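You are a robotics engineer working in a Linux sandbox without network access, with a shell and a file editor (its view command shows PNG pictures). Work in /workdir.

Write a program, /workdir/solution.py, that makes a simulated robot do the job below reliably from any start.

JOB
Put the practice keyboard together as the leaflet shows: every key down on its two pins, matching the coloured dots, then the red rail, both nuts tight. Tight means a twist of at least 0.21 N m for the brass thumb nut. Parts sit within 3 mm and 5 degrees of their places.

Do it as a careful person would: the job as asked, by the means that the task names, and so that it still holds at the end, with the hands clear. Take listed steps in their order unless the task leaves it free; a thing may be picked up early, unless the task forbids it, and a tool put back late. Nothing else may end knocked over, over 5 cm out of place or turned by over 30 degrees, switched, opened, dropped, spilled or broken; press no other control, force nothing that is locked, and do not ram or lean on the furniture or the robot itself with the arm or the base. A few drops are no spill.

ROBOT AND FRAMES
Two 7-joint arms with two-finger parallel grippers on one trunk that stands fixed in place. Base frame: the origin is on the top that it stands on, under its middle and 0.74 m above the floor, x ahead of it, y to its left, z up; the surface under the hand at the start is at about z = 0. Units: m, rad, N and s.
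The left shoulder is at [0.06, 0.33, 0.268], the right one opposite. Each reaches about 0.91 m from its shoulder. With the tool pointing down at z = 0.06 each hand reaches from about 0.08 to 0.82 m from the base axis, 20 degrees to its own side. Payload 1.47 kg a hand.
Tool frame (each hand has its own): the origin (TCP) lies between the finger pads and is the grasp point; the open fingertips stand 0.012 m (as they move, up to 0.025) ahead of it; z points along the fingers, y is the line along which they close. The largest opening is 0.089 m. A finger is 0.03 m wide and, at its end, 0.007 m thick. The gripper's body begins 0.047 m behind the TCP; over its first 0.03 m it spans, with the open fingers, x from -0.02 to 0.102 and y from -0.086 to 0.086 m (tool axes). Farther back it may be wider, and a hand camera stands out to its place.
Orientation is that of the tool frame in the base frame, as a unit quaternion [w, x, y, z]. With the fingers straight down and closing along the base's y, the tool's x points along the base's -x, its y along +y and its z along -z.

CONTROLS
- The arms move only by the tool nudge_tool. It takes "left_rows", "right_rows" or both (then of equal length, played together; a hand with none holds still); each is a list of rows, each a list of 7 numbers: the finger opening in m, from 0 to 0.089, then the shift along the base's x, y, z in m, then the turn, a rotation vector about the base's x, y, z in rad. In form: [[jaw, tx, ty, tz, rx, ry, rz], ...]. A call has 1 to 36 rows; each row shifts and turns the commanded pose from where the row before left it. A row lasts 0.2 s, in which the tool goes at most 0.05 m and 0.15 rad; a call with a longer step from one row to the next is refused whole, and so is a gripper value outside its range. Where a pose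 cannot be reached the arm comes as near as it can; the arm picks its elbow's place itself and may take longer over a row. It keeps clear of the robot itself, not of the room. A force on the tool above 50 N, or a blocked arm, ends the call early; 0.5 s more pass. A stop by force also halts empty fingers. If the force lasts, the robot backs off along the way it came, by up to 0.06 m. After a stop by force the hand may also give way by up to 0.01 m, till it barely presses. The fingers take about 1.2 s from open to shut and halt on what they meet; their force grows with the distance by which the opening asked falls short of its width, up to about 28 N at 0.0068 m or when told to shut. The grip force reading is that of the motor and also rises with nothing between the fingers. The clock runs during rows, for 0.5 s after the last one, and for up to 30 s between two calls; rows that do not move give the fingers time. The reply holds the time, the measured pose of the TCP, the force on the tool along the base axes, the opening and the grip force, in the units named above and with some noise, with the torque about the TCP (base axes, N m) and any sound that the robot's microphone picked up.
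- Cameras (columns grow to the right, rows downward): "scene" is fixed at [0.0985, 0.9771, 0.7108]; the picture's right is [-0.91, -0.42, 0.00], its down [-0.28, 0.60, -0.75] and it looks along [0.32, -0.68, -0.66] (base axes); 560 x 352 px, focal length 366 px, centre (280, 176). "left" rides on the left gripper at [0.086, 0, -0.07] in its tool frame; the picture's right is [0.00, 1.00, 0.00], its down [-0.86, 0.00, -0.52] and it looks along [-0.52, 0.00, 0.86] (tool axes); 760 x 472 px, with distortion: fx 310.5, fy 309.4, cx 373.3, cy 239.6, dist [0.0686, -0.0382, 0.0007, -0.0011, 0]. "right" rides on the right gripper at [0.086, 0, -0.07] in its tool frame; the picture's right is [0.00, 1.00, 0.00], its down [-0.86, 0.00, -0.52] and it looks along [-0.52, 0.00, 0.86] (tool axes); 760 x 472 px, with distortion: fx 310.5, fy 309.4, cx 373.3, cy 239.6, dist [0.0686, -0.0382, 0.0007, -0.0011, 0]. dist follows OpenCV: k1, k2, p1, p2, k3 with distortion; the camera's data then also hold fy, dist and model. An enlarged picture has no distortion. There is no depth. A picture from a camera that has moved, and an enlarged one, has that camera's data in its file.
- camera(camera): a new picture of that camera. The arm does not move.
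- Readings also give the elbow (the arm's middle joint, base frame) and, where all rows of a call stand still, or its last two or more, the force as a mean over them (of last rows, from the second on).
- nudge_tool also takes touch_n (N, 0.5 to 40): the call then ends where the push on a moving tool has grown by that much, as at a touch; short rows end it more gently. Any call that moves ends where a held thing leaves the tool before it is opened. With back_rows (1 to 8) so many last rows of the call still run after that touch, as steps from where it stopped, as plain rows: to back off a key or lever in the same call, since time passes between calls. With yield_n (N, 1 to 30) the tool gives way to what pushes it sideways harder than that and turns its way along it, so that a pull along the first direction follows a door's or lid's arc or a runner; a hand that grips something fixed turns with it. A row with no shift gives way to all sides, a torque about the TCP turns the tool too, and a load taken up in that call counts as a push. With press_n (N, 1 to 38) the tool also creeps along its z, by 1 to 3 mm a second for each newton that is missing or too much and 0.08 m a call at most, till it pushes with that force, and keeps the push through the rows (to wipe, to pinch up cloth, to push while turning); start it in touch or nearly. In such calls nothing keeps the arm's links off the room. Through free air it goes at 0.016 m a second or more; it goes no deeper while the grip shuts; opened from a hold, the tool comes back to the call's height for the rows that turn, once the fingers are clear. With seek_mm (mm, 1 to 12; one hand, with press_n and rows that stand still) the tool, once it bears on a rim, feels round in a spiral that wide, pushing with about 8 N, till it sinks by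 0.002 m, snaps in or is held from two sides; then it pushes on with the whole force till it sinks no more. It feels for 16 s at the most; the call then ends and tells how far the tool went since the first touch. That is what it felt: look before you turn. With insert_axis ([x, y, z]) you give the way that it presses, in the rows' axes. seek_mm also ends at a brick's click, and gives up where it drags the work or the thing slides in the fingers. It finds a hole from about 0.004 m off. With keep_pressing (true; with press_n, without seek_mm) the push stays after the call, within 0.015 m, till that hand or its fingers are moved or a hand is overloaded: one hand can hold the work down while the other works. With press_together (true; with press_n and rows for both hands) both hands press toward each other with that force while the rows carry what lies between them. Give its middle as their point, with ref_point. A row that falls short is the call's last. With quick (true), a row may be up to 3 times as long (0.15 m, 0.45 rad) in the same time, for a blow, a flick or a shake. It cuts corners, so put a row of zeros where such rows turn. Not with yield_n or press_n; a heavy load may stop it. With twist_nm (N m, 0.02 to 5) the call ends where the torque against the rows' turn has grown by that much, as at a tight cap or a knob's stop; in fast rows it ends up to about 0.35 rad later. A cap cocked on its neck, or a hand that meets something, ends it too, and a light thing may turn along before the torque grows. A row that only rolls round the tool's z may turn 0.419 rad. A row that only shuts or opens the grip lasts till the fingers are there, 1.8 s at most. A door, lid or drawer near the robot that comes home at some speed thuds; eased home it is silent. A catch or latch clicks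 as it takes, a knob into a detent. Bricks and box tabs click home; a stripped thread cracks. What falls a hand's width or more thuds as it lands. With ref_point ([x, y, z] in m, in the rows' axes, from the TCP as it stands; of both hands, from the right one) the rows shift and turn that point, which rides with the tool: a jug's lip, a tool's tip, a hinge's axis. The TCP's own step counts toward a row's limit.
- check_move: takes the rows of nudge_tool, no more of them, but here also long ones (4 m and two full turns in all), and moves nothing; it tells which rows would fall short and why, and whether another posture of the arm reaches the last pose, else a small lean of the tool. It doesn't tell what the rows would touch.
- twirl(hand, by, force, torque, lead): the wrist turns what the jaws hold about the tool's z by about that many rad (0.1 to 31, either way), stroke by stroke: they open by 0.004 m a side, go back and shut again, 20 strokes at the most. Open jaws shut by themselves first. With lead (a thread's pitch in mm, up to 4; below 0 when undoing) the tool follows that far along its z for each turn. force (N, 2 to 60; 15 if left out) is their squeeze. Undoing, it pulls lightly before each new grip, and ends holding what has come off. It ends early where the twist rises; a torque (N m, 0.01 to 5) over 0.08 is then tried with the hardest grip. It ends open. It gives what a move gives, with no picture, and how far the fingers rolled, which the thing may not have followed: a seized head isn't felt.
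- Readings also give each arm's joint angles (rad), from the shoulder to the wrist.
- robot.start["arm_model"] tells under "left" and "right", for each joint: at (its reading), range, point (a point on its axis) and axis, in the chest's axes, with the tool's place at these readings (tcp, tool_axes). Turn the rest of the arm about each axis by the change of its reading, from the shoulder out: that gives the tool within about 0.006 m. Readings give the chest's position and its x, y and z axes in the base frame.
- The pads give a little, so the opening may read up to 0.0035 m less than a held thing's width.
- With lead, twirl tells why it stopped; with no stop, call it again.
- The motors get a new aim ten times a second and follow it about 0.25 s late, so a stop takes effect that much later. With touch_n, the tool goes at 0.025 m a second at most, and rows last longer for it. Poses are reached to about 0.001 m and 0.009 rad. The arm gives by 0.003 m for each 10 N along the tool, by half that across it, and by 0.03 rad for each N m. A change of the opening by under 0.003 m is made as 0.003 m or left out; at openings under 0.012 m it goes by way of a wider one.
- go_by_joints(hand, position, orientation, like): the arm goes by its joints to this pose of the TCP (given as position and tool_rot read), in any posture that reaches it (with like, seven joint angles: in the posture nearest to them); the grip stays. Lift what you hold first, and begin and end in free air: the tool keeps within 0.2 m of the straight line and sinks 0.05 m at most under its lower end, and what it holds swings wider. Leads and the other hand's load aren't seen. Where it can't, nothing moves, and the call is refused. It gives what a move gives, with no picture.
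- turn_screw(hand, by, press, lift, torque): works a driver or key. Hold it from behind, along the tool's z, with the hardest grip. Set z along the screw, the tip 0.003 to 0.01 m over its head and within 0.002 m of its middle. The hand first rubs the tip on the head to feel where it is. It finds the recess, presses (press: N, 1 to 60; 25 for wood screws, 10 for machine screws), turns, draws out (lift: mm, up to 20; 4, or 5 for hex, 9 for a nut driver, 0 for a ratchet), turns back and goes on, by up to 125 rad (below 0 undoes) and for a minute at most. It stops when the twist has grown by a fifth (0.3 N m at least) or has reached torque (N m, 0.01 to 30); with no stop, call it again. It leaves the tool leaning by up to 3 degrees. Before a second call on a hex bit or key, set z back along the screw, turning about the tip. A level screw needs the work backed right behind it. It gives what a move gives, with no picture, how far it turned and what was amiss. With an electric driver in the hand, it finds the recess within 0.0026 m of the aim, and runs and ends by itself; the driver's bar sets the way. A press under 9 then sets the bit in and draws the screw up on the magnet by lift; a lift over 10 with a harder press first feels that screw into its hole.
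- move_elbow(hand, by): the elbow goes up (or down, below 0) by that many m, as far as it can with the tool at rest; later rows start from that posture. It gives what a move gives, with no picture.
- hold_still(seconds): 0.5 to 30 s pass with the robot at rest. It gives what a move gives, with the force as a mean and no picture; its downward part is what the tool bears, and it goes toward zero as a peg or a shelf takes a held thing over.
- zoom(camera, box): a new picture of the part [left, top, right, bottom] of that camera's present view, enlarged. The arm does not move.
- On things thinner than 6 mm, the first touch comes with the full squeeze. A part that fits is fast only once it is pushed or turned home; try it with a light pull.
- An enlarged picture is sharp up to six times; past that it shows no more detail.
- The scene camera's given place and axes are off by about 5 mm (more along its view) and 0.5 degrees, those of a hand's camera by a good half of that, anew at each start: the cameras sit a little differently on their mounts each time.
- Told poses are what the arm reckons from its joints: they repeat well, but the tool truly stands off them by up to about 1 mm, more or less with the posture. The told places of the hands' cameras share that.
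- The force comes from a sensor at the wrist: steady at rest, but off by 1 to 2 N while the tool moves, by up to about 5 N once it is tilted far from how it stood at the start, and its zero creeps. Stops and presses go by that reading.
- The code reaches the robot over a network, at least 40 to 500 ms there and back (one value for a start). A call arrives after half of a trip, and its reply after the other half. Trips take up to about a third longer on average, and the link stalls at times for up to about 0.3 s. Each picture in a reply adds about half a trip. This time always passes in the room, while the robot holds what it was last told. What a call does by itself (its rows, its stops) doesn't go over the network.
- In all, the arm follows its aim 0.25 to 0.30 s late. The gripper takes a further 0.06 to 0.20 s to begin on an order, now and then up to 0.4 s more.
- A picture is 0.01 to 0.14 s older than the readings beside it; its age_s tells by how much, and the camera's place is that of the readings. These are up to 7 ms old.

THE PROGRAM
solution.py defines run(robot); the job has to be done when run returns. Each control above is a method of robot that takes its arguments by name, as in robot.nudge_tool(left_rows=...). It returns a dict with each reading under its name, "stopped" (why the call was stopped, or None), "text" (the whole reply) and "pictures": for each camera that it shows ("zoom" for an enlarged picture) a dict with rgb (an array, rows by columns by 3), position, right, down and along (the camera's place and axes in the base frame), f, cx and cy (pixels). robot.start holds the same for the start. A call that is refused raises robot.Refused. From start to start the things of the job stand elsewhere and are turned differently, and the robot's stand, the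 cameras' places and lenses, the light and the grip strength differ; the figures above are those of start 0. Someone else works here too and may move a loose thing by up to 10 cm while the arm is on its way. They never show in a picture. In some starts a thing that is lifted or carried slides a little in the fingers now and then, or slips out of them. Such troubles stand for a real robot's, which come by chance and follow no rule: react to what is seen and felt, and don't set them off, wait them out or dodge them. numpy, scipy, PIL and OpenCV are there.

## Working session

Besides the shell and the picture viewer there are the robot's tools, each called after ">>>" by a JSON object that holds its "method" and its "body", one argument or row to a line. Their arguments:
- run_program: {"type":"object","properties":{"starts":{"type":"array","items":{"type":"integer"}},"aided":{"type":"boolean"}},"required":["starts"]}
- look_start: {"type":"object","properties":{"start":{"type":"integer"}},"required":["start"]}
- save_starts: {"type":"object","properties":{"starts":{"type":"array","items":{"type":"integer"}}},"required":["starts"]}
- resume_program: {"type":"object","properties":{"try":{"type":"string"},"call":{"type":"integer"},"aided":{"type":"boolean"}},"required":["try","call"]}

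Start 0 reads:
t: 0.0
left_position: [0.4542, 0.3011, 0.2636]
left_tool_rot: [0.0, 0.0, 1.0, 0.0]
left_force: [0.0, 0.0, 0.0]
left_ft_torque: [0.0, 0.0, 0.0]
left_gripper_width: 0.0888
left_gripper_force: 0.0
left_joint angles: [1.299, -0.59, -1.005, 2.192, -0.506, 1.326, -2.63]
left_elbow: [0.065, 0.476, 0.5269]
right_position: [0.4336, -0.164, 0.2921]
right_tool_rot: [0.001, 0.002, 1.0, 0.001]
right_force: [0.0, 0.0, 0.0]
right_ft_torque: [0.0, 0.0, 0.0]
right_gripper_width: 0.0888
right_gripper_force: 0.0
right_joint angles: [1.501, -0.428, -0.913, 2.093, -0.344, 1.332, -2.421]
right_elbow: [0.0949, -0.4251, 0.548]
chest position: [-0.0001, -0.0, 0.2679]
chest axes: [[1.0, -0.0002, 0.0], [0.0002, 1.0, 0.0], [0.0, 0.0, 1.0]]
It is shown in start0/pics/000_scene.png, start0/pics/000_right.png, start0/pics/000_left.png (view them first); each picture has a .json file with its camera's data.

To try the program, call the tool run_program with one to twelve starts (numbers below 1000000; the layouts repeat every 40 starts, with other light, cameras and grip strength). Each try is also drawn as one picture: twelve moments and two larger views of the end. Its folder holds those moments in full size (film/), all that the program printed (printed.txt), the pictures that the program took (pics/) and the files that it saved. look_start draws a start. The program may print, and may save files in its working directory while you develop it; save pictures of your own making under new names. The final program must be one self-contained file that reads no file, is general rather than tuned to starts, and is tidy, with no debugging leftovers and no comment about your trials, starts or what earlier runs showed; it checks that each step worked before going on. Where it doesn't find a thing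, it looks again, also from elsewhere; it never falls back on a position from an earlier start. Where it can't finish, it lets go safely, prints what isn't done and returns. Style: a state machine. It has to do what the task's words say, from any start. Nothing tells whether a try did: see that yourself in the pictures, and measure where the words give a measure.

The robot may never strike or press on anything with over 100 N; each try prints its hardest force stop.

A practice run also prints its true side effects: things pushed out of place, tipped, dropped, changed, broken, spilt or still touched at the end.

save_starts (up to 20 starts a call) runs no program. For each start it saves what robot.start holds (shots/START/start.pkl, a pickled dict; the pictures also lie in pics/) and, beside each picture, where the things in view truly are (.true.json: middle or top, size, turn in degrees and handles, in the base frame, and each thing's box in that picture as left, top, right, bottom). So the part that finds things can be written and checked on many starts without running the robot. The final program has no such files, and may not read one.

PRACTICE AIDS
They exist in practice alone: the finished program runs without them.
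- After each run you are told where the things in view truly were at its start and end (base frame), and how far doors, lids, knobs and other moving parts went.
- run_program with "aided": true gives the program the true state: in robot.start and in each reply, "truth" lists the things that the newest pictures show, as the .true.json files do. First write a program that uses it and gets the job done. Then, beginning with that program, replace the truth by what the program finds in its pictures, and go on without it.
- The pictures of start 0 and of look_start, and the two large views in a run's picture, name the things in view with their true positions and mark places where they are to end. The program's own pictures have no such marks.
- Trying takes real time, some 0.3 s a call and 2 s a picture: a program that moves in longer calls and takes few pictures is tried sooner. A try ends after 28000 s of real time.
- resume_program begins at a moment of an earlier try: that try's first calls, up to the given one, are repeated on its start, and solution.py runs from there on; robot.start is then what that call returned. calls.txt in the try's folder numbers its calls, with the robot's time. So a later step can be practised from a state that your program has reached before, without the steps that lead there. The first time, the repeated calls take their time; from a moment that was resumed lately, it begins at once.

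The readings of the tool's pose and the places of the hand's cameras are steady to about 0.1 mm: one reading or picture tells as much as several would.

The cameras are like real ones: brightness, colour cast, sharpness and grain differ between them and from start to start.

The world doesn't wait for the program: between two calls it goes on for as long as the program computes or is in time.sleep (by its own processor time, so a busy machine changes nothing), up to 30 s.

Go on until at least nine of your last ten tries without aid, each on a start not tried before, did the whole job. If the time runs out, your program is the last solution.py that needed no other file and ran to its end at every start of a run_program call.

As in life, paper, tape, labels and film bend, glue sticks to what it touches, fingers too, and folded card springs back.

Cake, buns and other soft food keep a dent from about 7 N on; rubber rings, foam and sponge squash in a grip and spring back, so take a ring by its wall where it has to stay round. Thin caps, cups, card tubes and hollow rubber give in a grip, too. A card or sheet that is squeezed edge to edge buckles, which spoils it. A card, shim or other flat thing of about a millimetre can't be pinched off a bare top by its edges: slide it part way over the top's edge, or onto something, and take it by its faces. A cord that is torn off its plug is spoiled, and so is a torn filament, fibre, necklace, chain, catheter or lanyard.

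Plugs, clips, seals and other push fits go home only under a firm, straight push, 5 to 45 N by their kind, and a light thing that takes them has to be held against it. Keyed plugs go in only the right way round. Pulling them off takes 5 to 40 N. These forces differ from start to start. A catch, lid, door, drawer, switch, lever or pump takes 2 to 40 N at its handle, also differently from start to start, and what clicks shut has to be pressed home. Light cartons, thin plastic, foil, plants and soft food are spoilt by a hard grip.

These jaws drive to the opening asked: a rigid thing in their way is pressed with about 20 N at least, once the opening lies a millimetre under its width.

```bash
cd /workdir; ls -laR . | head -50; cat start0/pics/*.json; nproc; free -g; python3 -c "import cv2, scipy, numpy; print(cv2.__version__, scipy.__version__, numpy.__version__)"; pip list 2>/dev/null
```

```text
.:
total 16
drwxr-xr-x  4 agent agent 4096 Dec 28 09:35 .
drwxr-xr-x 22 root  root  4096 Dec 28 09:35 ..
drwxr-xr-x  2 agent agent 4096 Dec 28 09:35 pics
drwxr-xr-x  3 agent agent 4096 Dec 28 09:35 start0

./pics:
total 8
drwxr-xr-x 2 agent agent 4096 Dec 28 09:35 .
drwxr-xr-x 4 agent agent 4096 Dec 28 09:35 ..

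./start0:
total 12
drwxr-xr-x 3 agent agent 4096 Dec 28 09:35 .
drwxr-xr-x 4 agent agent 4096 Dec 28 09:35 ..
drwxr-xr-x 2 agent agent 4096 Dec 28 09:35 pics

./start0/pics:
total 1384
drwxr-xr-x 2 agent agent   4096 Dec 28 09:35 .
drwxr-xr-x 3 agent agent   4096 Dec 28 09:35 ..
-rw-r--r-- 1 agent agent    276 Jan  1  1970 000_left.json
-rw-r--r-- 1 agent agent 509678 Jan  1  1970 000_left.png
-rw-r--r-- 1 agent agent    276 Jan  1  1970 000_right.json
-rw-r--r-- 1 agent agent 532516 Jan  1  1970 000_right.png
-rw-r--r-- 1 agent agent    198 Jan  1  1970 000_scene.json
-rw-r--r-- 1 agent agent 346140 Jan  1  1970 000_scene.png
{"position": [0.3688, 0.3009, 0.3329], "right": [0.0005, 1.0, -0.0007], "down": [0.8551, -0.0001, 0.5184], "along": [0.5184, -0.0009, -0.8551], "f": 310.5, "cx": 373.3, "cy": 239.6, "fy": 309.4, "dist": [0.0686, -0.0382, 0.0007, -0.0011, 0], "model": "radial", "age_s": 0.072}{"position": [0.3476, -0.1644, 0.3618], "right": [0.0034, 1.0, 0.0007], "down": [0.8541, -0.0033, 0.5201], "along": [0.5201, -0.0012, -0.8542], "f": 310.5, "cx": 373.3, "cy": 239.6, "fy": 309.4, "dist": [0.0686, -0.0382, 0.0007, -0.0011, 0], "model": "radial", "age_s": 0.085}{"position": [0.0985, 0.9771, 0.7108], "right": [-0.9059, -0.4235, 0.0], "down": [-0.2788, 0.5963, -0.7528], "along": [0.3188, -0.682, -0.6582], "f": 366.2, "cx": 280.0, "cy": 176.0, "age_s": 0.078}2
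               total        used        free      shared  buff/cache   available
Mem:               3           0           3           0           0           3
Swap:              0           0           0
4.12.0 1.16.1 2.3.5
```

View /workdir/start0/pics/000_scene.png

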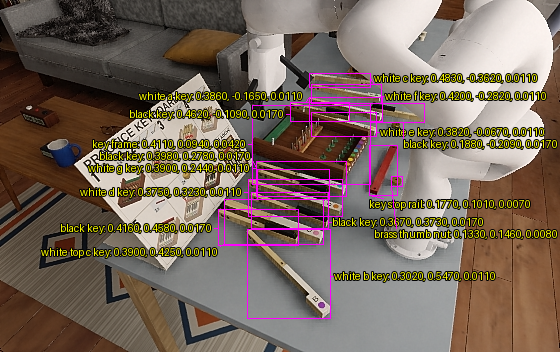

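View /workdir/start0/pics/000_right.png

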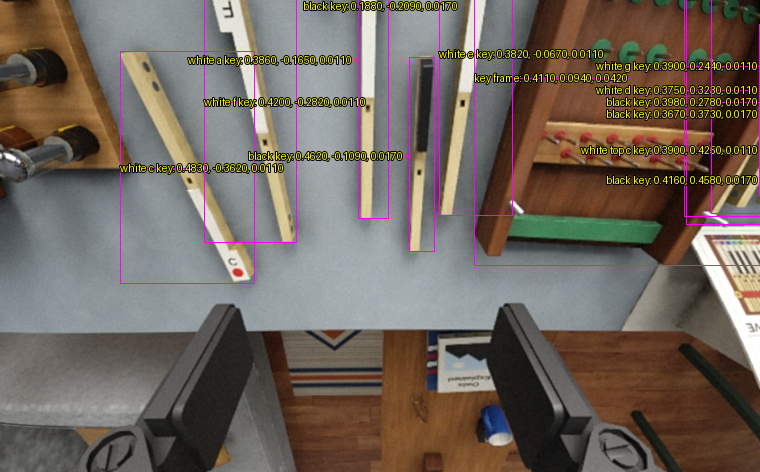

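View /workdir/start0/pics/000_left.png

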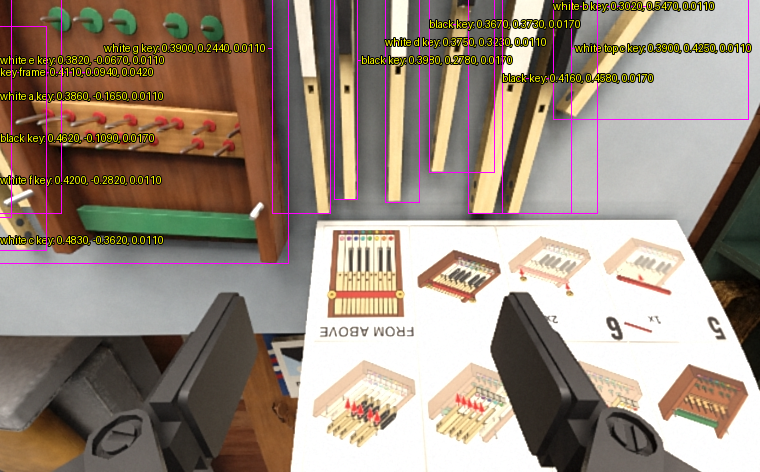

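>>> {"method": "save_starts", "body": {
  "starts": [0,1,2,3,4,5,6,7,8,9,10,11,12,13,14,15,16,17,18,19]
}}

```text
shots/0: start.pkl, pics/000_scene.true.json, pics/000_right.true.json, pics/000_left.true.json
shots/1: start.pkl, pics/000_scene.true.json, pics/000_right.true.json, pics/000_left.true.json
shots/2: start.pkl, pics/000_scene.true.json, pics/000_right.true.json, pics/000_left.true.json
shots/3: start.pkl, pics/000_scene.true.json, pics/000_right.true.json, pics/000_left.true.json
shots/4: start.pkl, pics/000_scene.true.json, pics/000_right.true.json, pics/000_left.true.json
shots/5: start.pkl, pics/000_scene.true.json, pics/000_right.true.json, pics/000_left.true.json
shots/6: start.pkl, pics/000_scene.true.json, pics/000_right.true.json, pics/000_left.true.json
shots/7: start.pkl, pics/000_scene.true.json, pics/000_right.true.json, pics/000_left.true.json
shots/8: start.pkl, pics/000_scene.true.json, pics/000_right.true.json, pics/000_left.true.json
shots/9: start.pkl, pics/000_scene.true.json, pics/000_right.true.json, pics/000_left.true.json
shots/10: start.pkl, pics/000_scene.true.json, pics/000_right.true.json, pics/000_left.true.json
shots/11: start.pkl, pics/000_scene.true.json, pics/000_right.true.json, pics/000_left.true.json
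shots/12: start.pkl, pics/000_scene.true.json, pics/000_right.true.json, pics/000_left.true.json
shots/13: start.pkl, pics/000_scene.true.json, pics/000_right.true.json, pics/000_left.true.json
shots/14: start.pkl, pics/000_scene.true.json, pics/000_right.true.json, pics/000_left.true.json
shots/15: start.pkl, pics/000_scene.true.json, pics/000_right.true.json, pics/000_left.true.json
shots/16: start.pkl, pics/000_scene.true.json, pics/000_right.true.json, pics/000_left.true.json
shots/17: start.pkl, pics/000_scene.true.json, pics/000_right.true.json, pics/000_left.true.json
shots/18: start.pkl, pics/000_scene.true.json, pics/000_right.true.json, pics/000_left.true.json
shots/19: start.pkl, pics/000_scene.true.json, pics/000_right.true.json, pics/000_left.true.json
```

>>> {"method": "look_start", "body": {
  "start": 1
}}

```text
t: 0.0
left_position: [0.3956, 0.24, 0.2947]
left_tool_rot: [0.0, 0.0, 1.0, 0.0]
left_force: [0.0, 0.0, 0.0]
left_ft_torque: [0.0, 0.0, 0.0]
left_gripper_width: 0.0888
left_gripper_force: 0.0
left_joint angles: [0.63, -0.473, -0.3, 2.278, -0.14, 1.321, -2.745]
left_elbow: [-0.0021, 0.3951, 0.5519]
right_position: [0.3716, -0.1241, 0.3555]
right_tool_rot: [0.0, 0.001, 1.0, 0.0]
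right_force: [0.0, 0.0, 0.0]
right_ft_torque: [0.0, 0.0, 0.0]
right_gripper_width: 0.0888
right_gripper_force: 0.0
right_joint angles: [1.042, -0.379, -0.365, 2.023, -0.133, 1.477, -2.426]
right_elbow: [0.0439, -0.3941, 0.5581]
chest position: [-0.0, -0.0002, 0.2681]
chest axes: [[1.0, -0.0002, 0.0], [0.0002, 1.0, 0.0], [0.0, 0.0, 1.0]]
pictures: runs/002_start1/pics/000_scene.png, runs/002_start1/pics/000_right.png, runs/002_start1/pics/000_left.png
```

```bash
cd /workdir; ls -R shots/0; cat shots/0/pics/000_scene.true.json; echo; python3 -c "
import pickle
s=pickle.load(open('shots/0/start.pkl','rb'))
for k,v in s.items():
    if k=='pictures':
        for c,p in v.items(): print(c,{a:(b.shape if a=='rgb' else b) for a,b in p.items()})
    else: print(k,v)
"
```

```text
shots/0:
pics
start.pkl

shots/0/pics:
000_left.json
000_left.png
000_left.true.json
000_right.json
000_right.png
000_right.true.json
000_scene.json
000_scene.png
000_scene.true.json
{"time_s": 0.0, "things": [{"name": "key frame", "centre": [0.411, 0.094, 0.042], "size": [0.226, 0.3, 0.083], "yaw": -94.0, "tilt": 0, "foot_top_z": [0.0, 0.083], "box": [252, 105, 370, 184]}, {"name": "white c key", "centre": [0.483, -0.362, 0.011], "size": [0.022, 0.27, 0.022], "yaw": 99.0, "tilt": 0, "foot_top_z": [0.0, 0.022], "box": [309, 73, 370, 87]}, {"name": "white d key", "centre": [0.375, 0.323, 0.011], "size": [0.022, 0.27, 0.022], "yaw": -89.0, "tilt": 0, "foot_top_z": [0.0, 0.022], "box": [248, 179, 342, 216]}, {"name": "white e key", "centre": [0.382, -0.067, 0.011], "size": [0.022, 0.27, 0.022], "yaw": -90.0, "tilt": 0, "foot_top_z": [0.0, 0.022], "box": [311, 112, 376, 136]}, {"name": "white f key", "centre": [0.42, -0.282, 0.011], "size": [0.022, 0.27, 0.022], "yaw": -88.0, "tilt": 0, "foot_top_z": [0.0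, 0.022], "box": [311, 84, 381, 103]}, {"name": "white g key", "centre": [0.39, 0.244, 0.011], "size": [0.022, 0.27, 0.022], "yaw": -90.0, "tilt": 0, "foot_top_z": [0.0, 0.022], "box": [256, 161, 346, 196]}, {"name": "white a key", "centre": [0.386, -0.165, 0.011], "size": [0.022, 0.27, 0.022], "yaw": -91.0, "tilt": 0, "foot_top_z": [0.0, 0.022], "box": [309, 97, 382, 121]}, {"name": "white b key", "centre": [0.302, 0.547, 0.011], "size": [0.022, 0.27, 0.022], "yaw": -115.0, "tilt": 0, "foot_top_z": [0.0, 0.022], "box": [247, 229, 330, 318]}, {"name": "white top c key", "centre": [0.39, 0.425, 0.011], "size": [0.022, 0.27, 0.022], "yaw": -90.0, "tilt": 0, "foot_top_z": [0.0, 0.022], "box": [224, 199, 323, 244]}, {"name": "black key", "centre": [0.398, 0.278, 0.017], "size": [0.012, 0.219, 0.034], "yaw": -91.0, "tilt": 0, "foot_top_z": [0.0, 0.034], "box": [257, 169, 329, 199]}, {"name": "black key", "centre": [0.367, 0.373, 0.017], "size": [0.012, 0.219, 0.034], "yaw": -92.0, "tilt": 0, "foot_top_z": [0.0, 0.034], "box": [251, 192, 328, 228]}, {"name": "black key", "centre": [0.416, 0.458, 0.017], "size": [0.012, 0.219, 0.034], "yaw": -90.0, "tilt": 0, "foot_top_z": [0.0, 0.034], "box": [218, 209, 298, 245]}, {"name": "black key", "centre": [0.462, -0.109, 0.017], "size": [0.012, 0.219, 0.034], "yaw": -89.0, "tilt": 0, "foot_top_z": [0.0, 0.034], "box": [290, 102, 349, 121]}, {"name": "black key", "centre": [0.188, -0.209, 0.017], "size": [0.012, 0.219, 0.034], "yaw": 94.0, "tilt": 0, "foot_top_z": [0.0, 0.034], "box": [370, 103, 424, 122]}, {"name": "key stop rail", "centre": [0.177, 0.101, 0.007], "size": [0.226, 0.022, 0.014], "yaw": 88.0, "tilt": 0, "foot_top_z": [0.0, 0.014], "box": [369, 145, 397, 195]}, {"name": "brass thumb nut", "centre": [0.133, 0.146, 0.008],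 "size": [0.028, 0.027, 0.016], "yaw": -93.0, "tilt": 0, "foot_top_z": [0.0, 0.016], "box": [391, 176, 402, 186]}]}
stopped None
text t: 0.0
left_position: [0.4542, 0.3011, 0.2636]
left_tool_rot: [0.0, 0.0, 1.0, 0.0]
left_force: [0.0, 0.0, 0.0]
left_ft_torque: [0.0, 0.0, 0.0]
left_gripper_width: 0.0888
left_gripper_force: 0.0
left_joint angles: [1.299, -0.59, -1.005, 2.192, -0.506, 1.326, -2.63]
left_elbow: [0.065, 0.476, 0.5269]
right_position: [0.4336, -0.164, 0.2921]
right_tool_rot: [0.001, 0.002, 1.0, 0.001]
right_force: [0.0, 0.0, 0.0]
right_ft_torque: [0.0, 0.0, 0.0]
right_gripper_width: 0.0888
right_gripper_force: 0.0
right_joint angles: [1.501, -0.428, -0.913, 2.093, -0.344, 1.332, -2.421]
right_elbow: [0.0949, -0.4251, 0.548]
chest position: [-0.0001, -0.0, 0.2679]
chest axes: [[1.0, -0.0002, 0.0], [0.0002, 1.0, 0.0], [0.0, 0.0, 1.0]]
t 0.0
left_position [0.4542, 0.3011, 0.2636]
left_tool_rot [0.0, 0.0, 1.0, 0.0]
left_force [0.0, 0.0, 0.0]
left_ft_torque [0.0, 0.0, 0.0]
left_gripper_width 0.0888
left_gripper_force 0.0
left_joint angles [1.299, -0.59, -1.005, 2.192, -0.506, 1.326, -2.63]
left_elbow [0.065, 0.476, 0.5269]
right_position [0.4336, -0.164, 0.2921]
right_tool_rot [0.001, 0.002, 1.0, 0.001]
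right_force [0.0, 0.0, 0.0]
right_ft_torque [0.0, 0.0, 0.0]
right_gripper_width 0.0888
right_gripper_force 0.0
right_joint angles [1.501, -0.428, -0.913, 2.093, -0.344, 1.332, -2.421]
right_elbow [0.0949, -0.4251, 0.548]
chest position [-0.0001, -0.0, 0.2679]
chest axes [[1.0, -0.0002, 0.0], [0.0002, 1.0, 0.0], [0.0, 0.0, 1.0]]
scene {'position': array([0.0985, 0.9771, 0.7108]), 'right': array([-0.9059, -0.4235,  0.    ]), 'down': array([-0.2788,  0.5963, -0.7528]), 'along': array([ 0.3188, -0.682 , -0.6582]), 'f': 366.2, 'cx': 280.0, 'cy': 176.0, 'age_s': 0.078, 'rgb': (352, 560, 3)}
right {'position': array([ 0.3476, -0.1644,  0.3618]), 'right': array([3.4e-03, 1.0e+00, 7.0e-04]), 'down': array([ 0.8541, -0.0033,  0.5201]), 'along': array([ 0.5201, -0.0012, -0.8542]), 'f': 310.5, 'cx': 373.3, 'cy': 239.6, 'fy': 309.4, 'dist': array([ 0.0686, -0.0382,  0.0007, -0.0011,  0.    ]), 'model': 'radial', 'age_s': 0.085, 'rgb': (472, 760, 3)}
left {'position': array([0.3688, 0.3009, 0.3329]), 'right': array([ 5.e-04,  1.e+00, -7.e-04]), 'down': array([ 8.551e-01, -1.000e-04,  5.184e-01]), 'along': array([ 0.5184, -0.0009, -0.8551]), 'f': 310.5, 'cx': 373.3, 'cy': 239.6, 'fy': 309.4, 'dist': array([ 0.0686, -0.0382,  0.0007, -0.0011,  0.    ]), 'model': 'radial', 'age_s': 0.072, 'rgb': (472, 760, 3)}
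arm_model {'left': {'at': [1.29765, -0.58992, -1.00548, 2.19196, -0.5058, 1.32662, -2.62969], 'range': [[-3.05433, 3.05433], [-2.02458, 2.05949], [-3.05433, 3.05433], [-0.05236, 3.15905], [-3.05433, 3.05433], [-1.65806, 3.10669], [-3.05433, 3.05433]], 'point': [[0.06, 0.33, 0.0], [0.06, 0.33, 0.0], [0.016, 0.487, 0.2435], [0.065, 0.4764, 0.2592], [0.3875, 0.3384, 0.2423], [0.3875, 0.3384, 0.2423], [0.4538, 0.3012, 0.1454]], 'axis': [[0.0, 0.0, -1.0], [0.9629, 0.2697, 0.0], [0.15, -0.5357, -0.831], [0.3266, 0.8202, -0.4698], [-0.8462, 0.4751, 0.2413], [0.4897, 0.8719, 0.0005], [-0.0006, -0.0002, 1.0]], 'slides': [False, False, False, False, False, False, False], 'tcp': [0.4539, 0.3012, -0.0044], 'tool_axes': [[-1.0, -0.0001, -0.0006], [-0.0001, 1.0, 0.0002], [0.0006, 0.0002, -1.0]]}, 'right': {'at': [1.50046, -0.42761, -0.91246, 2.093, -0.34453, 1.33169, -2.42077], 'range': [[-3.05433, 3.05433], [-2.02458, 2.05949], [-3.05433, 3.05433], [-0.05236, 3.15905], [-3.05433, 3.05433], [-1.65806, 3.10669], [-3.05433, 3.05433]], 'point': [[0.06, -0.33, 0.0], [0.06, -0.33, 0.0], [0.0515, -0.4512, 0.2667], [0.0949, -0.425, 0.28], [0.3758, -0.2144, 0.2707], [0.3758, -0.2144, 0.2707], [0.4333, -0.1643, 0.174]], 'axis': [[0.0, 0.0, 1.0], [-0.9975, 0.0703, 0.0], [-0.0291, -0.4136, 0.91], [-0.5596, 0.7611, 0.328], [0.7324, 0.6394, -0.234], [-0.6578, 0.7532, -0.0004], [0.0025, 0.0016, -1.0]], 'slides': [False, False, False, False, False, False, False], 'tcp': [0.4337, -0.1641, 0.0242], 'tool_axes': [[-1.0, 0.0029, -0.0024], [0.0029, 1.0, 0.0016], [0.0025, 0.0016, -1.0]]}}
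```

View /workdir/runs/002_start1/pics/000_scene.png

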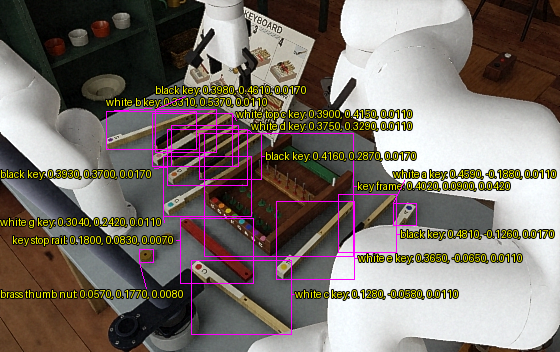

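>>> {"method": "save_starts", "body": {
  "starts": [20,21,22,23,24,25,26,27,28,29,30,31,32,33,34,35,36,37,38,39]
}}

```text
shots/20: start.pkl, pics/000_scene.true.json, pics/000_right.true.json, pics/000_left.true.json
shots/21: start.pkl, pics/000_scene.true.json, pics/000_right.true.json, pics/000_left.true.json
shots/22: start.pkl, pics/000_scene.true.json, pics/000_right.true.json, pics/000_left.true.json
shots/23: start.pkl, pics/000_scene.true.json, pics/000_right.true.json, pics/000_left.true.json
shots/24: start.pkl, pics/000_scene.true.json, pics/000_right.true.json, pics/000_left.true.json
shots/25: start.pkl, pics/000_scene.true.json, pics/000_right.true.json, pics/000_left.true.json
shots/26: start.pkl, pics/000_scene.true.json, pics/000_right.true.json, pics/000_left.true.json
shots/27: start.pkl, pics/000_scene.true.json, pics/000_right.true.json, pics/000_left.true.json
shots/28: start.pkl, pics/000_scene.true.json, pics/000_right.true.json, pics/000_left.true.json
shots/29: start.pkl, pics/000_scene.true.json, pics/000_right.true.json, pics/000_left.true.json
shots/30: start.pkl, pics/000_scene.true.json, pics/000_right.true.json, pics/000_left.true.json
shots/31: start.pkl, pics/000_scene.true.json, pics/000_right.true.json, pics/000_left.true.json
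shots/32: start.pkl, pics/000_scene.true.json, pics/000_right.true.json, pics/000_left.true.json
shots/33: start.pkl, pics/000_scene.true.json, pics/000_right.true.json, pics/000_left.true.json
shots/34: start.pkl, pics/000_scene.true.json, pics/000_right.true.json, pics/000_left.true.json
shots/35: start.pkl, pics/000_scene.true.json, pics/000_right.true.json, pics/000_left.true.json
shots/36: start.pkl, pics/000_scene.true.json, pics/000_right.true.json, pics/000_left.true.json
shots/37: start.pkl, pics/000_scene.true.json, pics/000_right.true.json, pics/000_left.true.json
shots/38: start.pkl, pics/000_scene.true.json, pics/000_right.true.json, pics/000_left.true.json
shots/39: start.pkl, pics/000_scene.true.json, pics/000_right.true.json, pics/000_left.true.json
```

```bash
cd /workdir; mkdir -p v; cat > mont.py <<'E'
import sys,cv2,numpy as np
def mont(files,cols,out,scale=1.0):
    ims=[cv2.imread(f) if isinstance(f,str) else f for f in files]
    h=max(i.shape[0] for i in ims); w=max(i.shape[1] for i in ims)
    rows=(len(ims)+cols-1)//cols
    M=np.zeros((rows*h,cols*w,3),np.uint8)
    for k,i in enumerate(ims):
        M[k//cols*h:k//cols*h+i.shape[0],k%cols*w:k%cols*w+i.shape[1]]=i
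    if scale!=1: M=cv2.resize(M,None,fx=scale,fy=scale,interpolation=cv2.INTER_CUBIC if scale>1 else cv2.INTER_AREA)
    cv2.imwrite(out,M)
if __name__=='__main__':
    mont(sys.argv[4:],int(sys.argv[2]),sys.argv[1],float(sys.argv[3]))
E
python3 mont.py v/a.png 3 1 shots/{0,1,2,3,4,5,6,7,8,9,10,11}/pics/000_scene.png
python3 -c "
import cv2
im=cv2.imread('shots/0/pics/000_left.png'); cv2.imwrite('v/b.png',cv2.resize(im[::-1,::-1],None,fx=2,fy=2,interpolation=cv2.INTER_CUBIC))"
```

```text
(no output)
```

View /workdir/v/a.png

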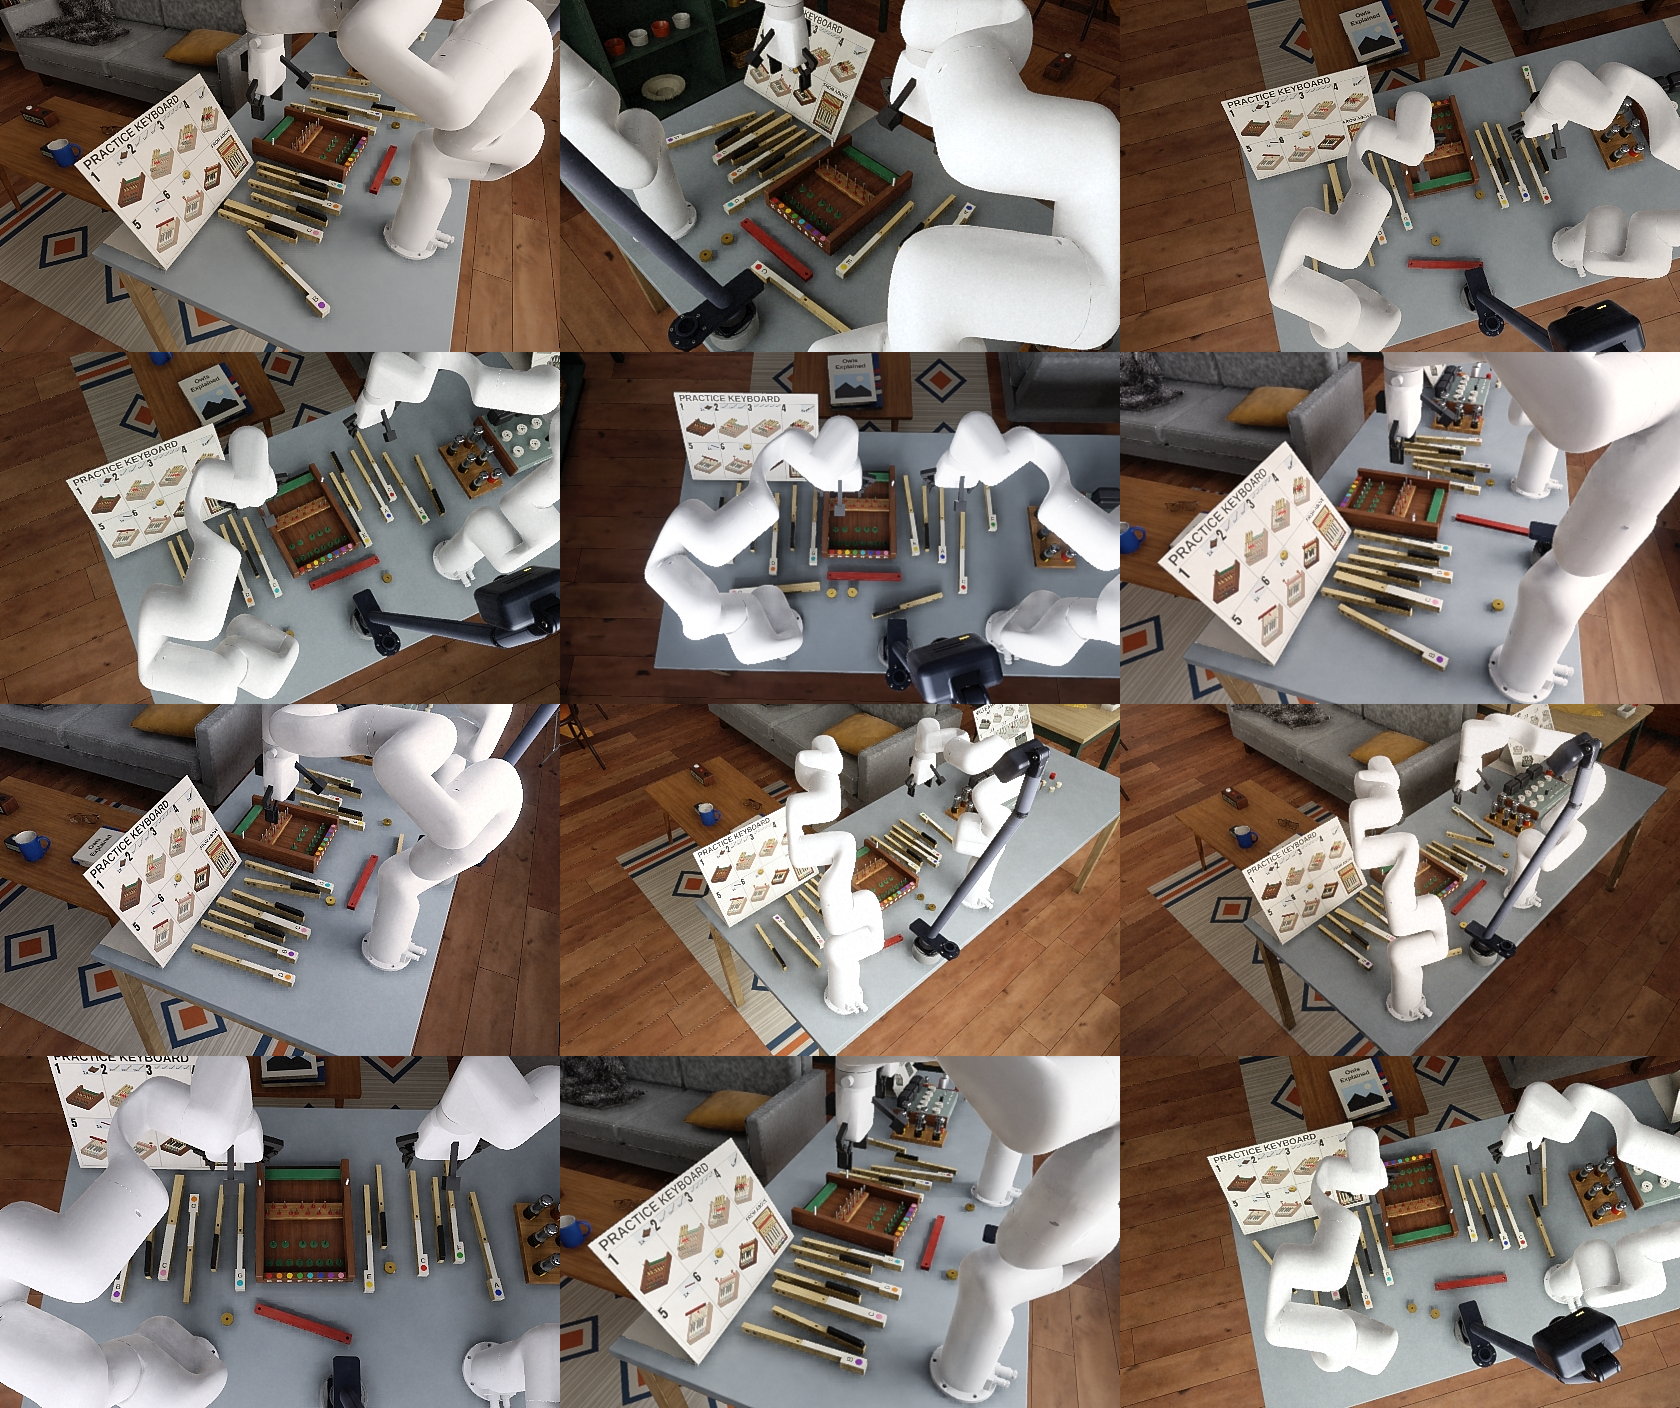

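View /workdir/v/b.png

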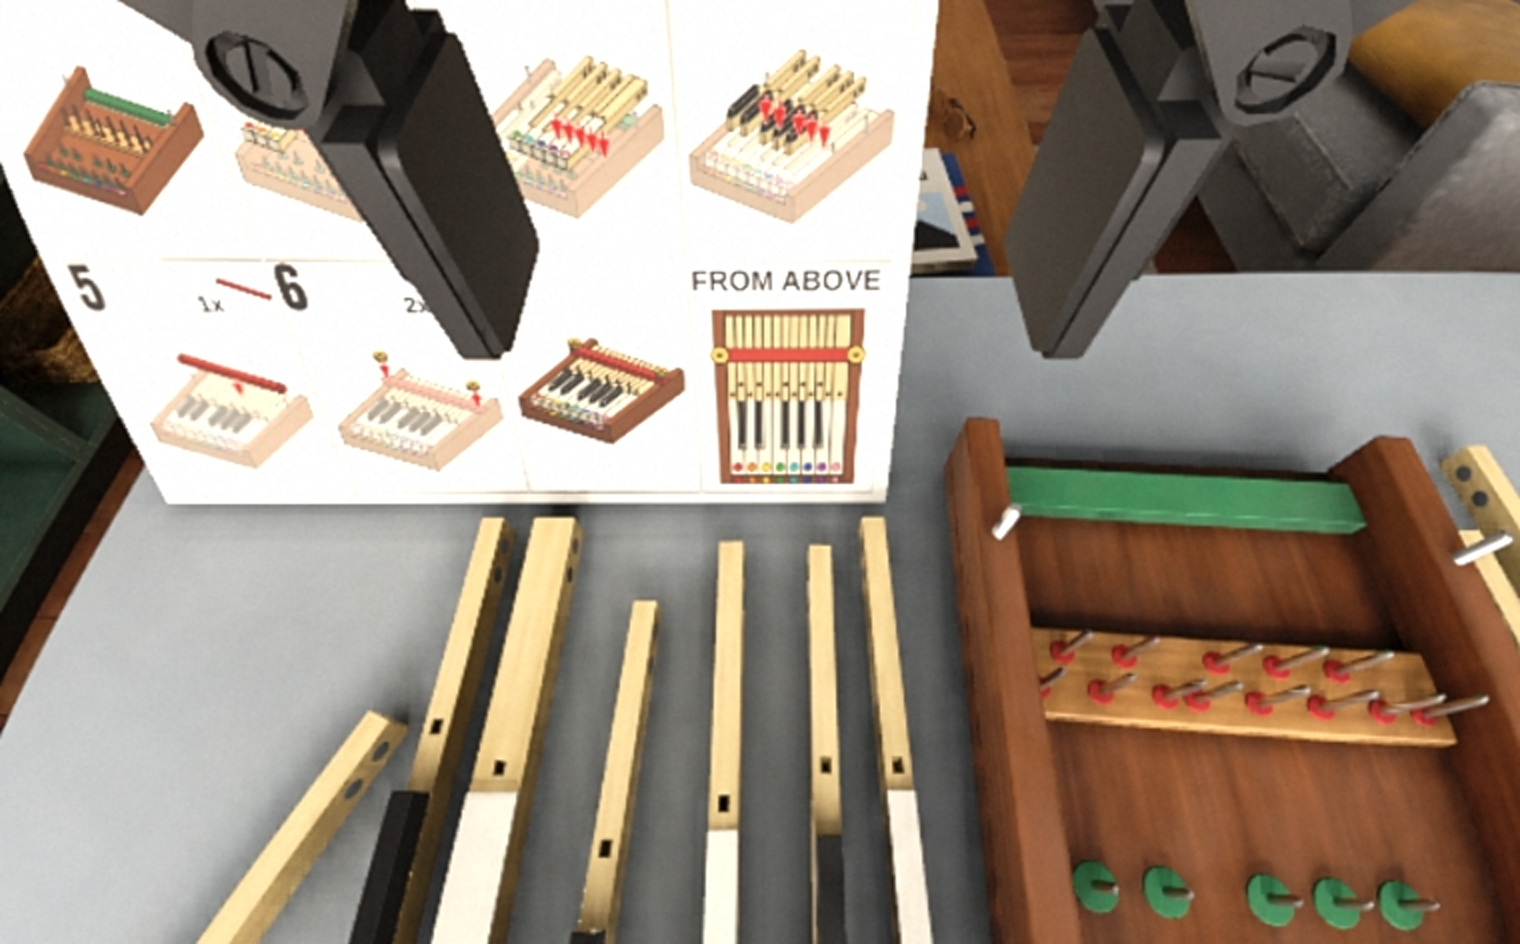

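```bash
cd /workdir; cat > lay.py <<'E'
import json,pickle,numpy as np,cv2
from mont import mont
def things(s):
    out=[]
    for c in ['scene','left','right']:
        for t in json.load(open(f'shots/{s}/pics/000_{c}.true.json'))['things']:
            if not any(o['name']==t['name'] and o['centre']==t['centre'] for o in out): out.append(t)
    return out
if __name__=='__main__':
  ims=[]
  keys=set()
  for s in range(40):
    T=things(s)
    st=pickle.load(open(f'shots/{s}/start.pkl','rb'))
    im=np.full((330,560,3),255,np.uint8)
    P=lambda x,y:(int(280-y*400),int(300-x*400))
    for t in T:
        keys|=set(t.keys())
        a=np.radians(t['yaw']);R=np.array([[np.cos(a),-np.sin(a)],[np.sin(a),np.cos(a)]])
        sx,sy=t['size'][:2]
        pts=np.array([P(*(np.array(t['centre'][:2])+R@np.array([i*sx/2,j*sy/2]))) for i,j in [(-1,-1),(1,-1),(1,1),(-1,1)]])
        col=(0,0,0) if 'black' in t['name'] else (0,0,255) if 'rail' in t['name'] else (0,160,200) if 'nut' in t['name'] else (200,100,0)
        cv2.polylines(im,[pts],True,col,1)
        if 'key' in t['name'] and 'rail' not in t['name']:
            p=P(*(np.array(t['centre'][:2])+R@np.array([0,-sy/2])))
            cv2.circle(im,p,3,col,-1)
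            if 'white' in t['name']: cv2.putText(im,t['name'][6:-4].replace('top c','C2'),(p[0]-4,p[1]+12),0,0.4,(0,0,0))
    for y in(.33,-.33): cv2.circle(im,P(.06,y),25,(128,128,128),1)
    cv2.putText(im,f'{s} n={len(T)}',(5,20),0,0.7,(0,0,0))
    ims.append(im)
    fr=[t for t in T if t['name']=='key frame']
    print(s,len(T),fr[0]['centre'],fr[0]['yaw'],fr[0]['size'],st['pictures']['scene']['position'],st['left_position'],st['right_position'],[t['name'] for t in T if not any(w in t['name'] for w in['key','nut'])], set(t['tilt'] for t in T), st['chest position'])
  print(keys)
  mont(ims[:12],3,'v/a.png');mont(ims[12:24],3,'v/b.png');mont(ims[24:],4,'v/c.png')
E
python3 lay.py
```

```text
0 16 [0.411, 0.094, 0.042] -94.0 [0.226, 0.3, 0.083] [0.0985 0.9771 0.7108] [0.4542, 0.3011, 0.2636] [0.4336, -0.164, 0.2921] [] {0} [-0.0001, -0.0, 0.2679]
1 16 [0.402, 0.09, 0.042] -90.0 [0.226, 0.3, 0.083] [-0.1763 -0.446   0.8723] [0.3956, 0.24, 0.2947] [0.3716, -0.1241, 0.3555] [] {0} [-0.0, -0.0002, 0.2681]
2 16 [0.488, -0.014, 0.042] 87.0 [0.226, 0.3, 0.083] [-0.0596  0.2404  1.4789] [0.3806, 0.0904, 0.2974] [0.3275, -0.2149, 0.3604] [] {0} [0.0, -0.0, 0.2679]
3 16 [0.36, 0.033, 0.042] -88.0 [0.226, 0.3, 0.083] [-0.1162  0.3336  1.4201] [0.3409, 0.1928, 0.3519] [0.4638, -0.2022, 0.255] [] {0} [-0.0, 0.0001, 0.2679]
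4 16 [0.429, 0.104, 0.042] -90.0 [0.226, 0.3, 0.083] [-0.1849  0.1467  1.4311] [0.3573, 0.1602, 0.3245] [0.373, -0.1194, 0.3227] [] {0} [-0.0001, -0.0001, 0.2681]
5 16 [0.453, -0.1, 0.042] 92.0 [0.226, 0.3, 0.083] [0.1896 0.744  0.7203] [0.3905, 0.0324, 0.2948] [0.2457, -0.6848, 0.2658] [] {0} [0.0, 0.0, 0.268]
6 16 [0.477, 0.037, 0.042] -90.0 [0.226, 0.3, 0.083] [-4.0000e-04  1.1132e+00  9.9490e-01] [0.3819, 0.2616, 0.3055] [0.4422, -0.1359, 0.2941] [] {0} [0.0001, 0.0001, 0.268]
7 16 [0.381, -0.097, 0.042] -91.0 [0.226, 0.3, 0.083] [-0.5413  0.8643  1.3866] [0.5143, 0.0158, 0.3228] [0.4342, -0.394, 0.271] [] {0} [-0.0001, 0.0001, 0.268]
8 16 [0.417, -0.112, 0.042] -92.0 [0.226, 0.3, 0.083] [-0.5065  0.9653  1.3566] [0.5167, -0.0283, 0.2676] [0.3492, -0.3037, 0.3539] [] {0} [0.0, -0.0001, 0.2681]
9 16 [0.401, 0.084, 0.042] -89.0 [0.226, 0.3, 0.083] [-0.0361  0.1261  1.1094] [0.4068, 0.2202, 0.2945] [0.4349, -0.1581, 0.2656] [] {0} [-0.0, 0.0001, 0.2679]
10 16 [0.413, -0.062, 0.042] -94.0 [0.226, 0.3, 0.083] [0.137  0.8195 0.6965] [0.3801, 0.0938, 0.2939] [0.4369, -0.3482, 0.2781] [] {0} [0.0001, -0.0, 0.2679]
11 16 [0.454, 0.047, 0.042] 87.0 [0.226, 0.3, 0.083] [-0.1229  0.2612  1.4949] [0.4217, 0.1918, 0.2634] [0.4066, -0.2205, 0.2918] [] {0} [0.0, -0.0, 0.2681]
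12 16 [0.371, -0.104, 0.042] -88.0 [0.226, 0.3, 0.083] [-0.6555  0.9108  1.3463] [0.3897, 0.0357, 0.3113] [0.4592, -0.4208, 0.2762] ['tall valve'] {0} [0.0001, -0.0001, 0.2679]
13 16 [0.34, -0.011, 0.042] -86.0 [0.226, 0.3, 0.083] [-0.1603 -0.4236  0.9558] [0.4556, 0.0814, 0.2707] [0.388, -0.252, 0.3313] [] {0} [-0.0, 0.0001, 0.2678]
14 16 [0.38, -0.01, 0.042] -85.0 [0.226, 0.3, 0.083] [-0.4497  0.7476  1.0118] [0.3812, 0.09, 0.3373] [0.3649, -0.2845, 0.3572] [] {0} [0.0003, -0.0001, 0.2681]
15 16 [0.448, 0.134, 0.042] -91.0 [0.226, 0.3, 0.083] [0.0824 0.4124 1.1126] [0.4117, 0.3205, 0.2499] [0.514, -0.0641, 0.3416] [] {0} [0.0001, 0.0, 0.2677]
16 16 [0.414, 0.094, 0.042] -86.0 [0.226, 0.3, 0.083] [0.0593 0.2517 1.2114] [0.3553, 0.1645, 0.3286] [0.3824, -0.0847, 0.3096] [] {0} [0.0, -0.0, 0.268]
17 16 [0.421, -0.203, 0.042] -91.0 [0.226, 0.3, 0.083] [-0.6045 -1.6317  0.7519] [0.4619, -0.0268, 0.3029] [0.4036, -0.4975, 0.2905] [] {0} [0.0001, 0.0, 0.268]
18 16 [0.416, -0.133, 0.042] -74.0 [0.226, 0.3, 0.083] [-1.0348  1.1765  1.5575] [0.4626, -0.0167, 0.3317] [0.3622, -0.5577, 0.3331] [] {0} [0.0, -0.0, 0.2681]
19 16 [0.402, -0.11, 0.042] -90.0 [0.226, 0.3, 0.083] [-0.0486 -0.9804  0.4369] [0.4625, -0.0243, 0.2689] [0.4614, -0.3914, 0.2978] [] {0} [0.0001, -0.0001, 0.268]
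20 16 [0.397, 0.094, 0.042] -87.0 [0.226, 0.3, 0.083] [-0.1112  0.9826  0.4605] [0.38, 0.2645, 0.3147] [0.4533, -0.092, 0.2676] [] {0} [0.0001, -0.0001, 0.268]
21 16 [0.4, 0.19, 0.042] -91.0 [0.226, 0.3, 0.083] [0.0192 1.0478 0.7828] [0.3779, 0.4476, 0.3087] [0.548, -0.0077, 0.2672] [] {0} [0.0, -0.0, 0.2679]
22 16 [0.421, -0.064, 0.042] -92.0 [0.226, 0.3, 0.083] [-0.1682  0.1294  1.4246] [0.3898, 0.0342, 0.301] [0.3847, -0.2562, 0.287] [] {0} [0.0, 0.0001, 0.268]
23 16 [0.43, -0.007, 0.042] -90.0 [0.226, 0.3, 0.083] [-0.26   -0.5513  1.2263] [0.4431, 0.1335, 0.2747] [0.4186, -0.1972, 0.2733] [] {0} [-0.0001, 0.0001, 0.268]
24 16 [0.419, 0.086, 0.042] -89.0 [0.226, 0.3, 0.083] [0.1129 0.9292 0.8032] [0.3514, 0.1729, 0.3316] [0.4438, -0.1306, 0.2654] [] {0} [-0.0001, 0.0, 0.268]
25 16 [0.398, -0.113, 0.042] -91.0 [0.226, 0.3, 0.083] [-0.9012 -1.5565  1.4165] [0.4631, -0.0067, 0.3344] [0.3878, -0.5003, 0.3592] [] {0} [0.0001, 0.0, 0.2681]
26 16 [0.373, 0.042, 0.042] -95.0 [0.226, 0.3, 0.083] [-0.1549  0.2133  1.4664] [0.3701, 0.1274, 0.3471] [0.4404, -0.1423, 0.2695] [] {0} [-0.0001, -0.0001, 0.268]
27 16 [0.445, 0.094, 0.042] -88.0 [0.226, 0.3, 0.083] [0.1393 0.9405 0.6733] [0.3578, 0.1601, 0.344] [0.4162, -0.2023, 0.2703] [] {0} [-0.0, 0.0001, 0.2679]
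28 16 [0.44, -0.016, 0.042] -92.0 [0.226, 0.3, 0.083] [-0.1603 -0.5219  0.8604] [0.444, 0.13, 0.2634] [0.4007, -0.2319, 0.2838] [] {0} [0.0, -0.0, 0.268]
29 16 [0.346, 0.235, 0.042] -91.0 [0.226, 0.3, 0.083] [-0.2051 -0.2375  0.9909] [0.3595, 0.4356, 0.3204] [0.4633, 0.0128, 0.2903] [] {0} [0.0, 0.0, 0.268]
30 16 [0.434, -0.012, 0.042] -94.0 [0.226, 0.3, 0.083] [-0.1446  0.357   1.4656] [0.3684, 0.1344, 0.3543] [0.3869, -0.2536, 0.3028] [] {0} [0.0, 0.0, 0.268]
31 16 [0.441, -0.016, 0.042] -93.0 [0.226, 0.3, 0.083] [0.1063 0.2618 1.115 ] [0.3777, 0.1036, 0.3184] [0.3842, -0.2575, 0.2964] [] {0} [-0.0, 0.0001, 0.2677]
32 16 [0.352, 0.148, 0.042] -88.0 [0.226, 0.3, 0.083] [-0.1857  0.151   1.4571] [0.4288, 0.3181, 0.2953] [0.3878, -0.0532, 0.3085] [] {0} [0.0, 0.0001, 0.268]
33 16 [0.442, 0.14, 0.042] -92.0 [0.226, 0.3, 0.083] [0.1545 1.0686 0.804 ] [0.4033, 0.3573, 0.2762] [0.3882, -0.0506, 0.3565] [] {0} [-0.0002, -0.0, 0.2682]
34 16 [0.441, -0.005, 0.042] -90.0 [0.226, 0.3, 0.083] [0.1104 0.7692 0.8151] [0.4414, 0.1402, 0.2633] [0.4169, -0.2004, 0.2891] [] {0} [-0.0002, 0.0001, 0.268]
35 16 [0.414, 0.186, 0.042] -91.0 [0.226, 0.3, 0.083] [0.0689 1.0753 0.7529] [0.4351, 0.4446, 0.3593] [0.4626, -0.0139, 0.2628] [] {0} [0.0, 0.0, 0.268]
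36 16 [0.412, 0.38, 0.042] -91.0 [0.226, 0.3, 0.083] [0.0075 1.2489 0.7227] [0.068, 0.7303, 0.3595] [0.4625, 0.008, 0.327] [] {0} [-0.0, -0.0001, 0.2681]
37 16 [0.394, -0.006, 0.042] -88.0 [0.226, 0.3, 0.083] [-0.3446  1.5199  0.7809] [0.3867, 0.0614, 0.2797] [0.3935, -0.2422, 0.2797] ['tall valve'] {0} [0.0001, 0.0001, 0.268]
38 16 [0.394, 0.194, 0.042] -89.0 [0.226, 0.3, 0.083] [0.1616 1.0566 0.7716] [0.3997, 0.5012, 0.3076] [0.3884, 0.0477, 0.346] [] {0} [-0.0001, 0.0, 0.2679]
39 16 [0.413, 0.092, 0.042] -92.0 [0.226, 0.3, 0.083] [0.1616 0.9585 0.6999] [0.4642, 0.3339, 0.2835] [0.3784, -0.099, 0.3264] [] {0} [0.0, -0.0, 0.2679]
{'centre', 'foot_top_z', 'box', 'size', 'name', 'yaw', 'tilt'}
```

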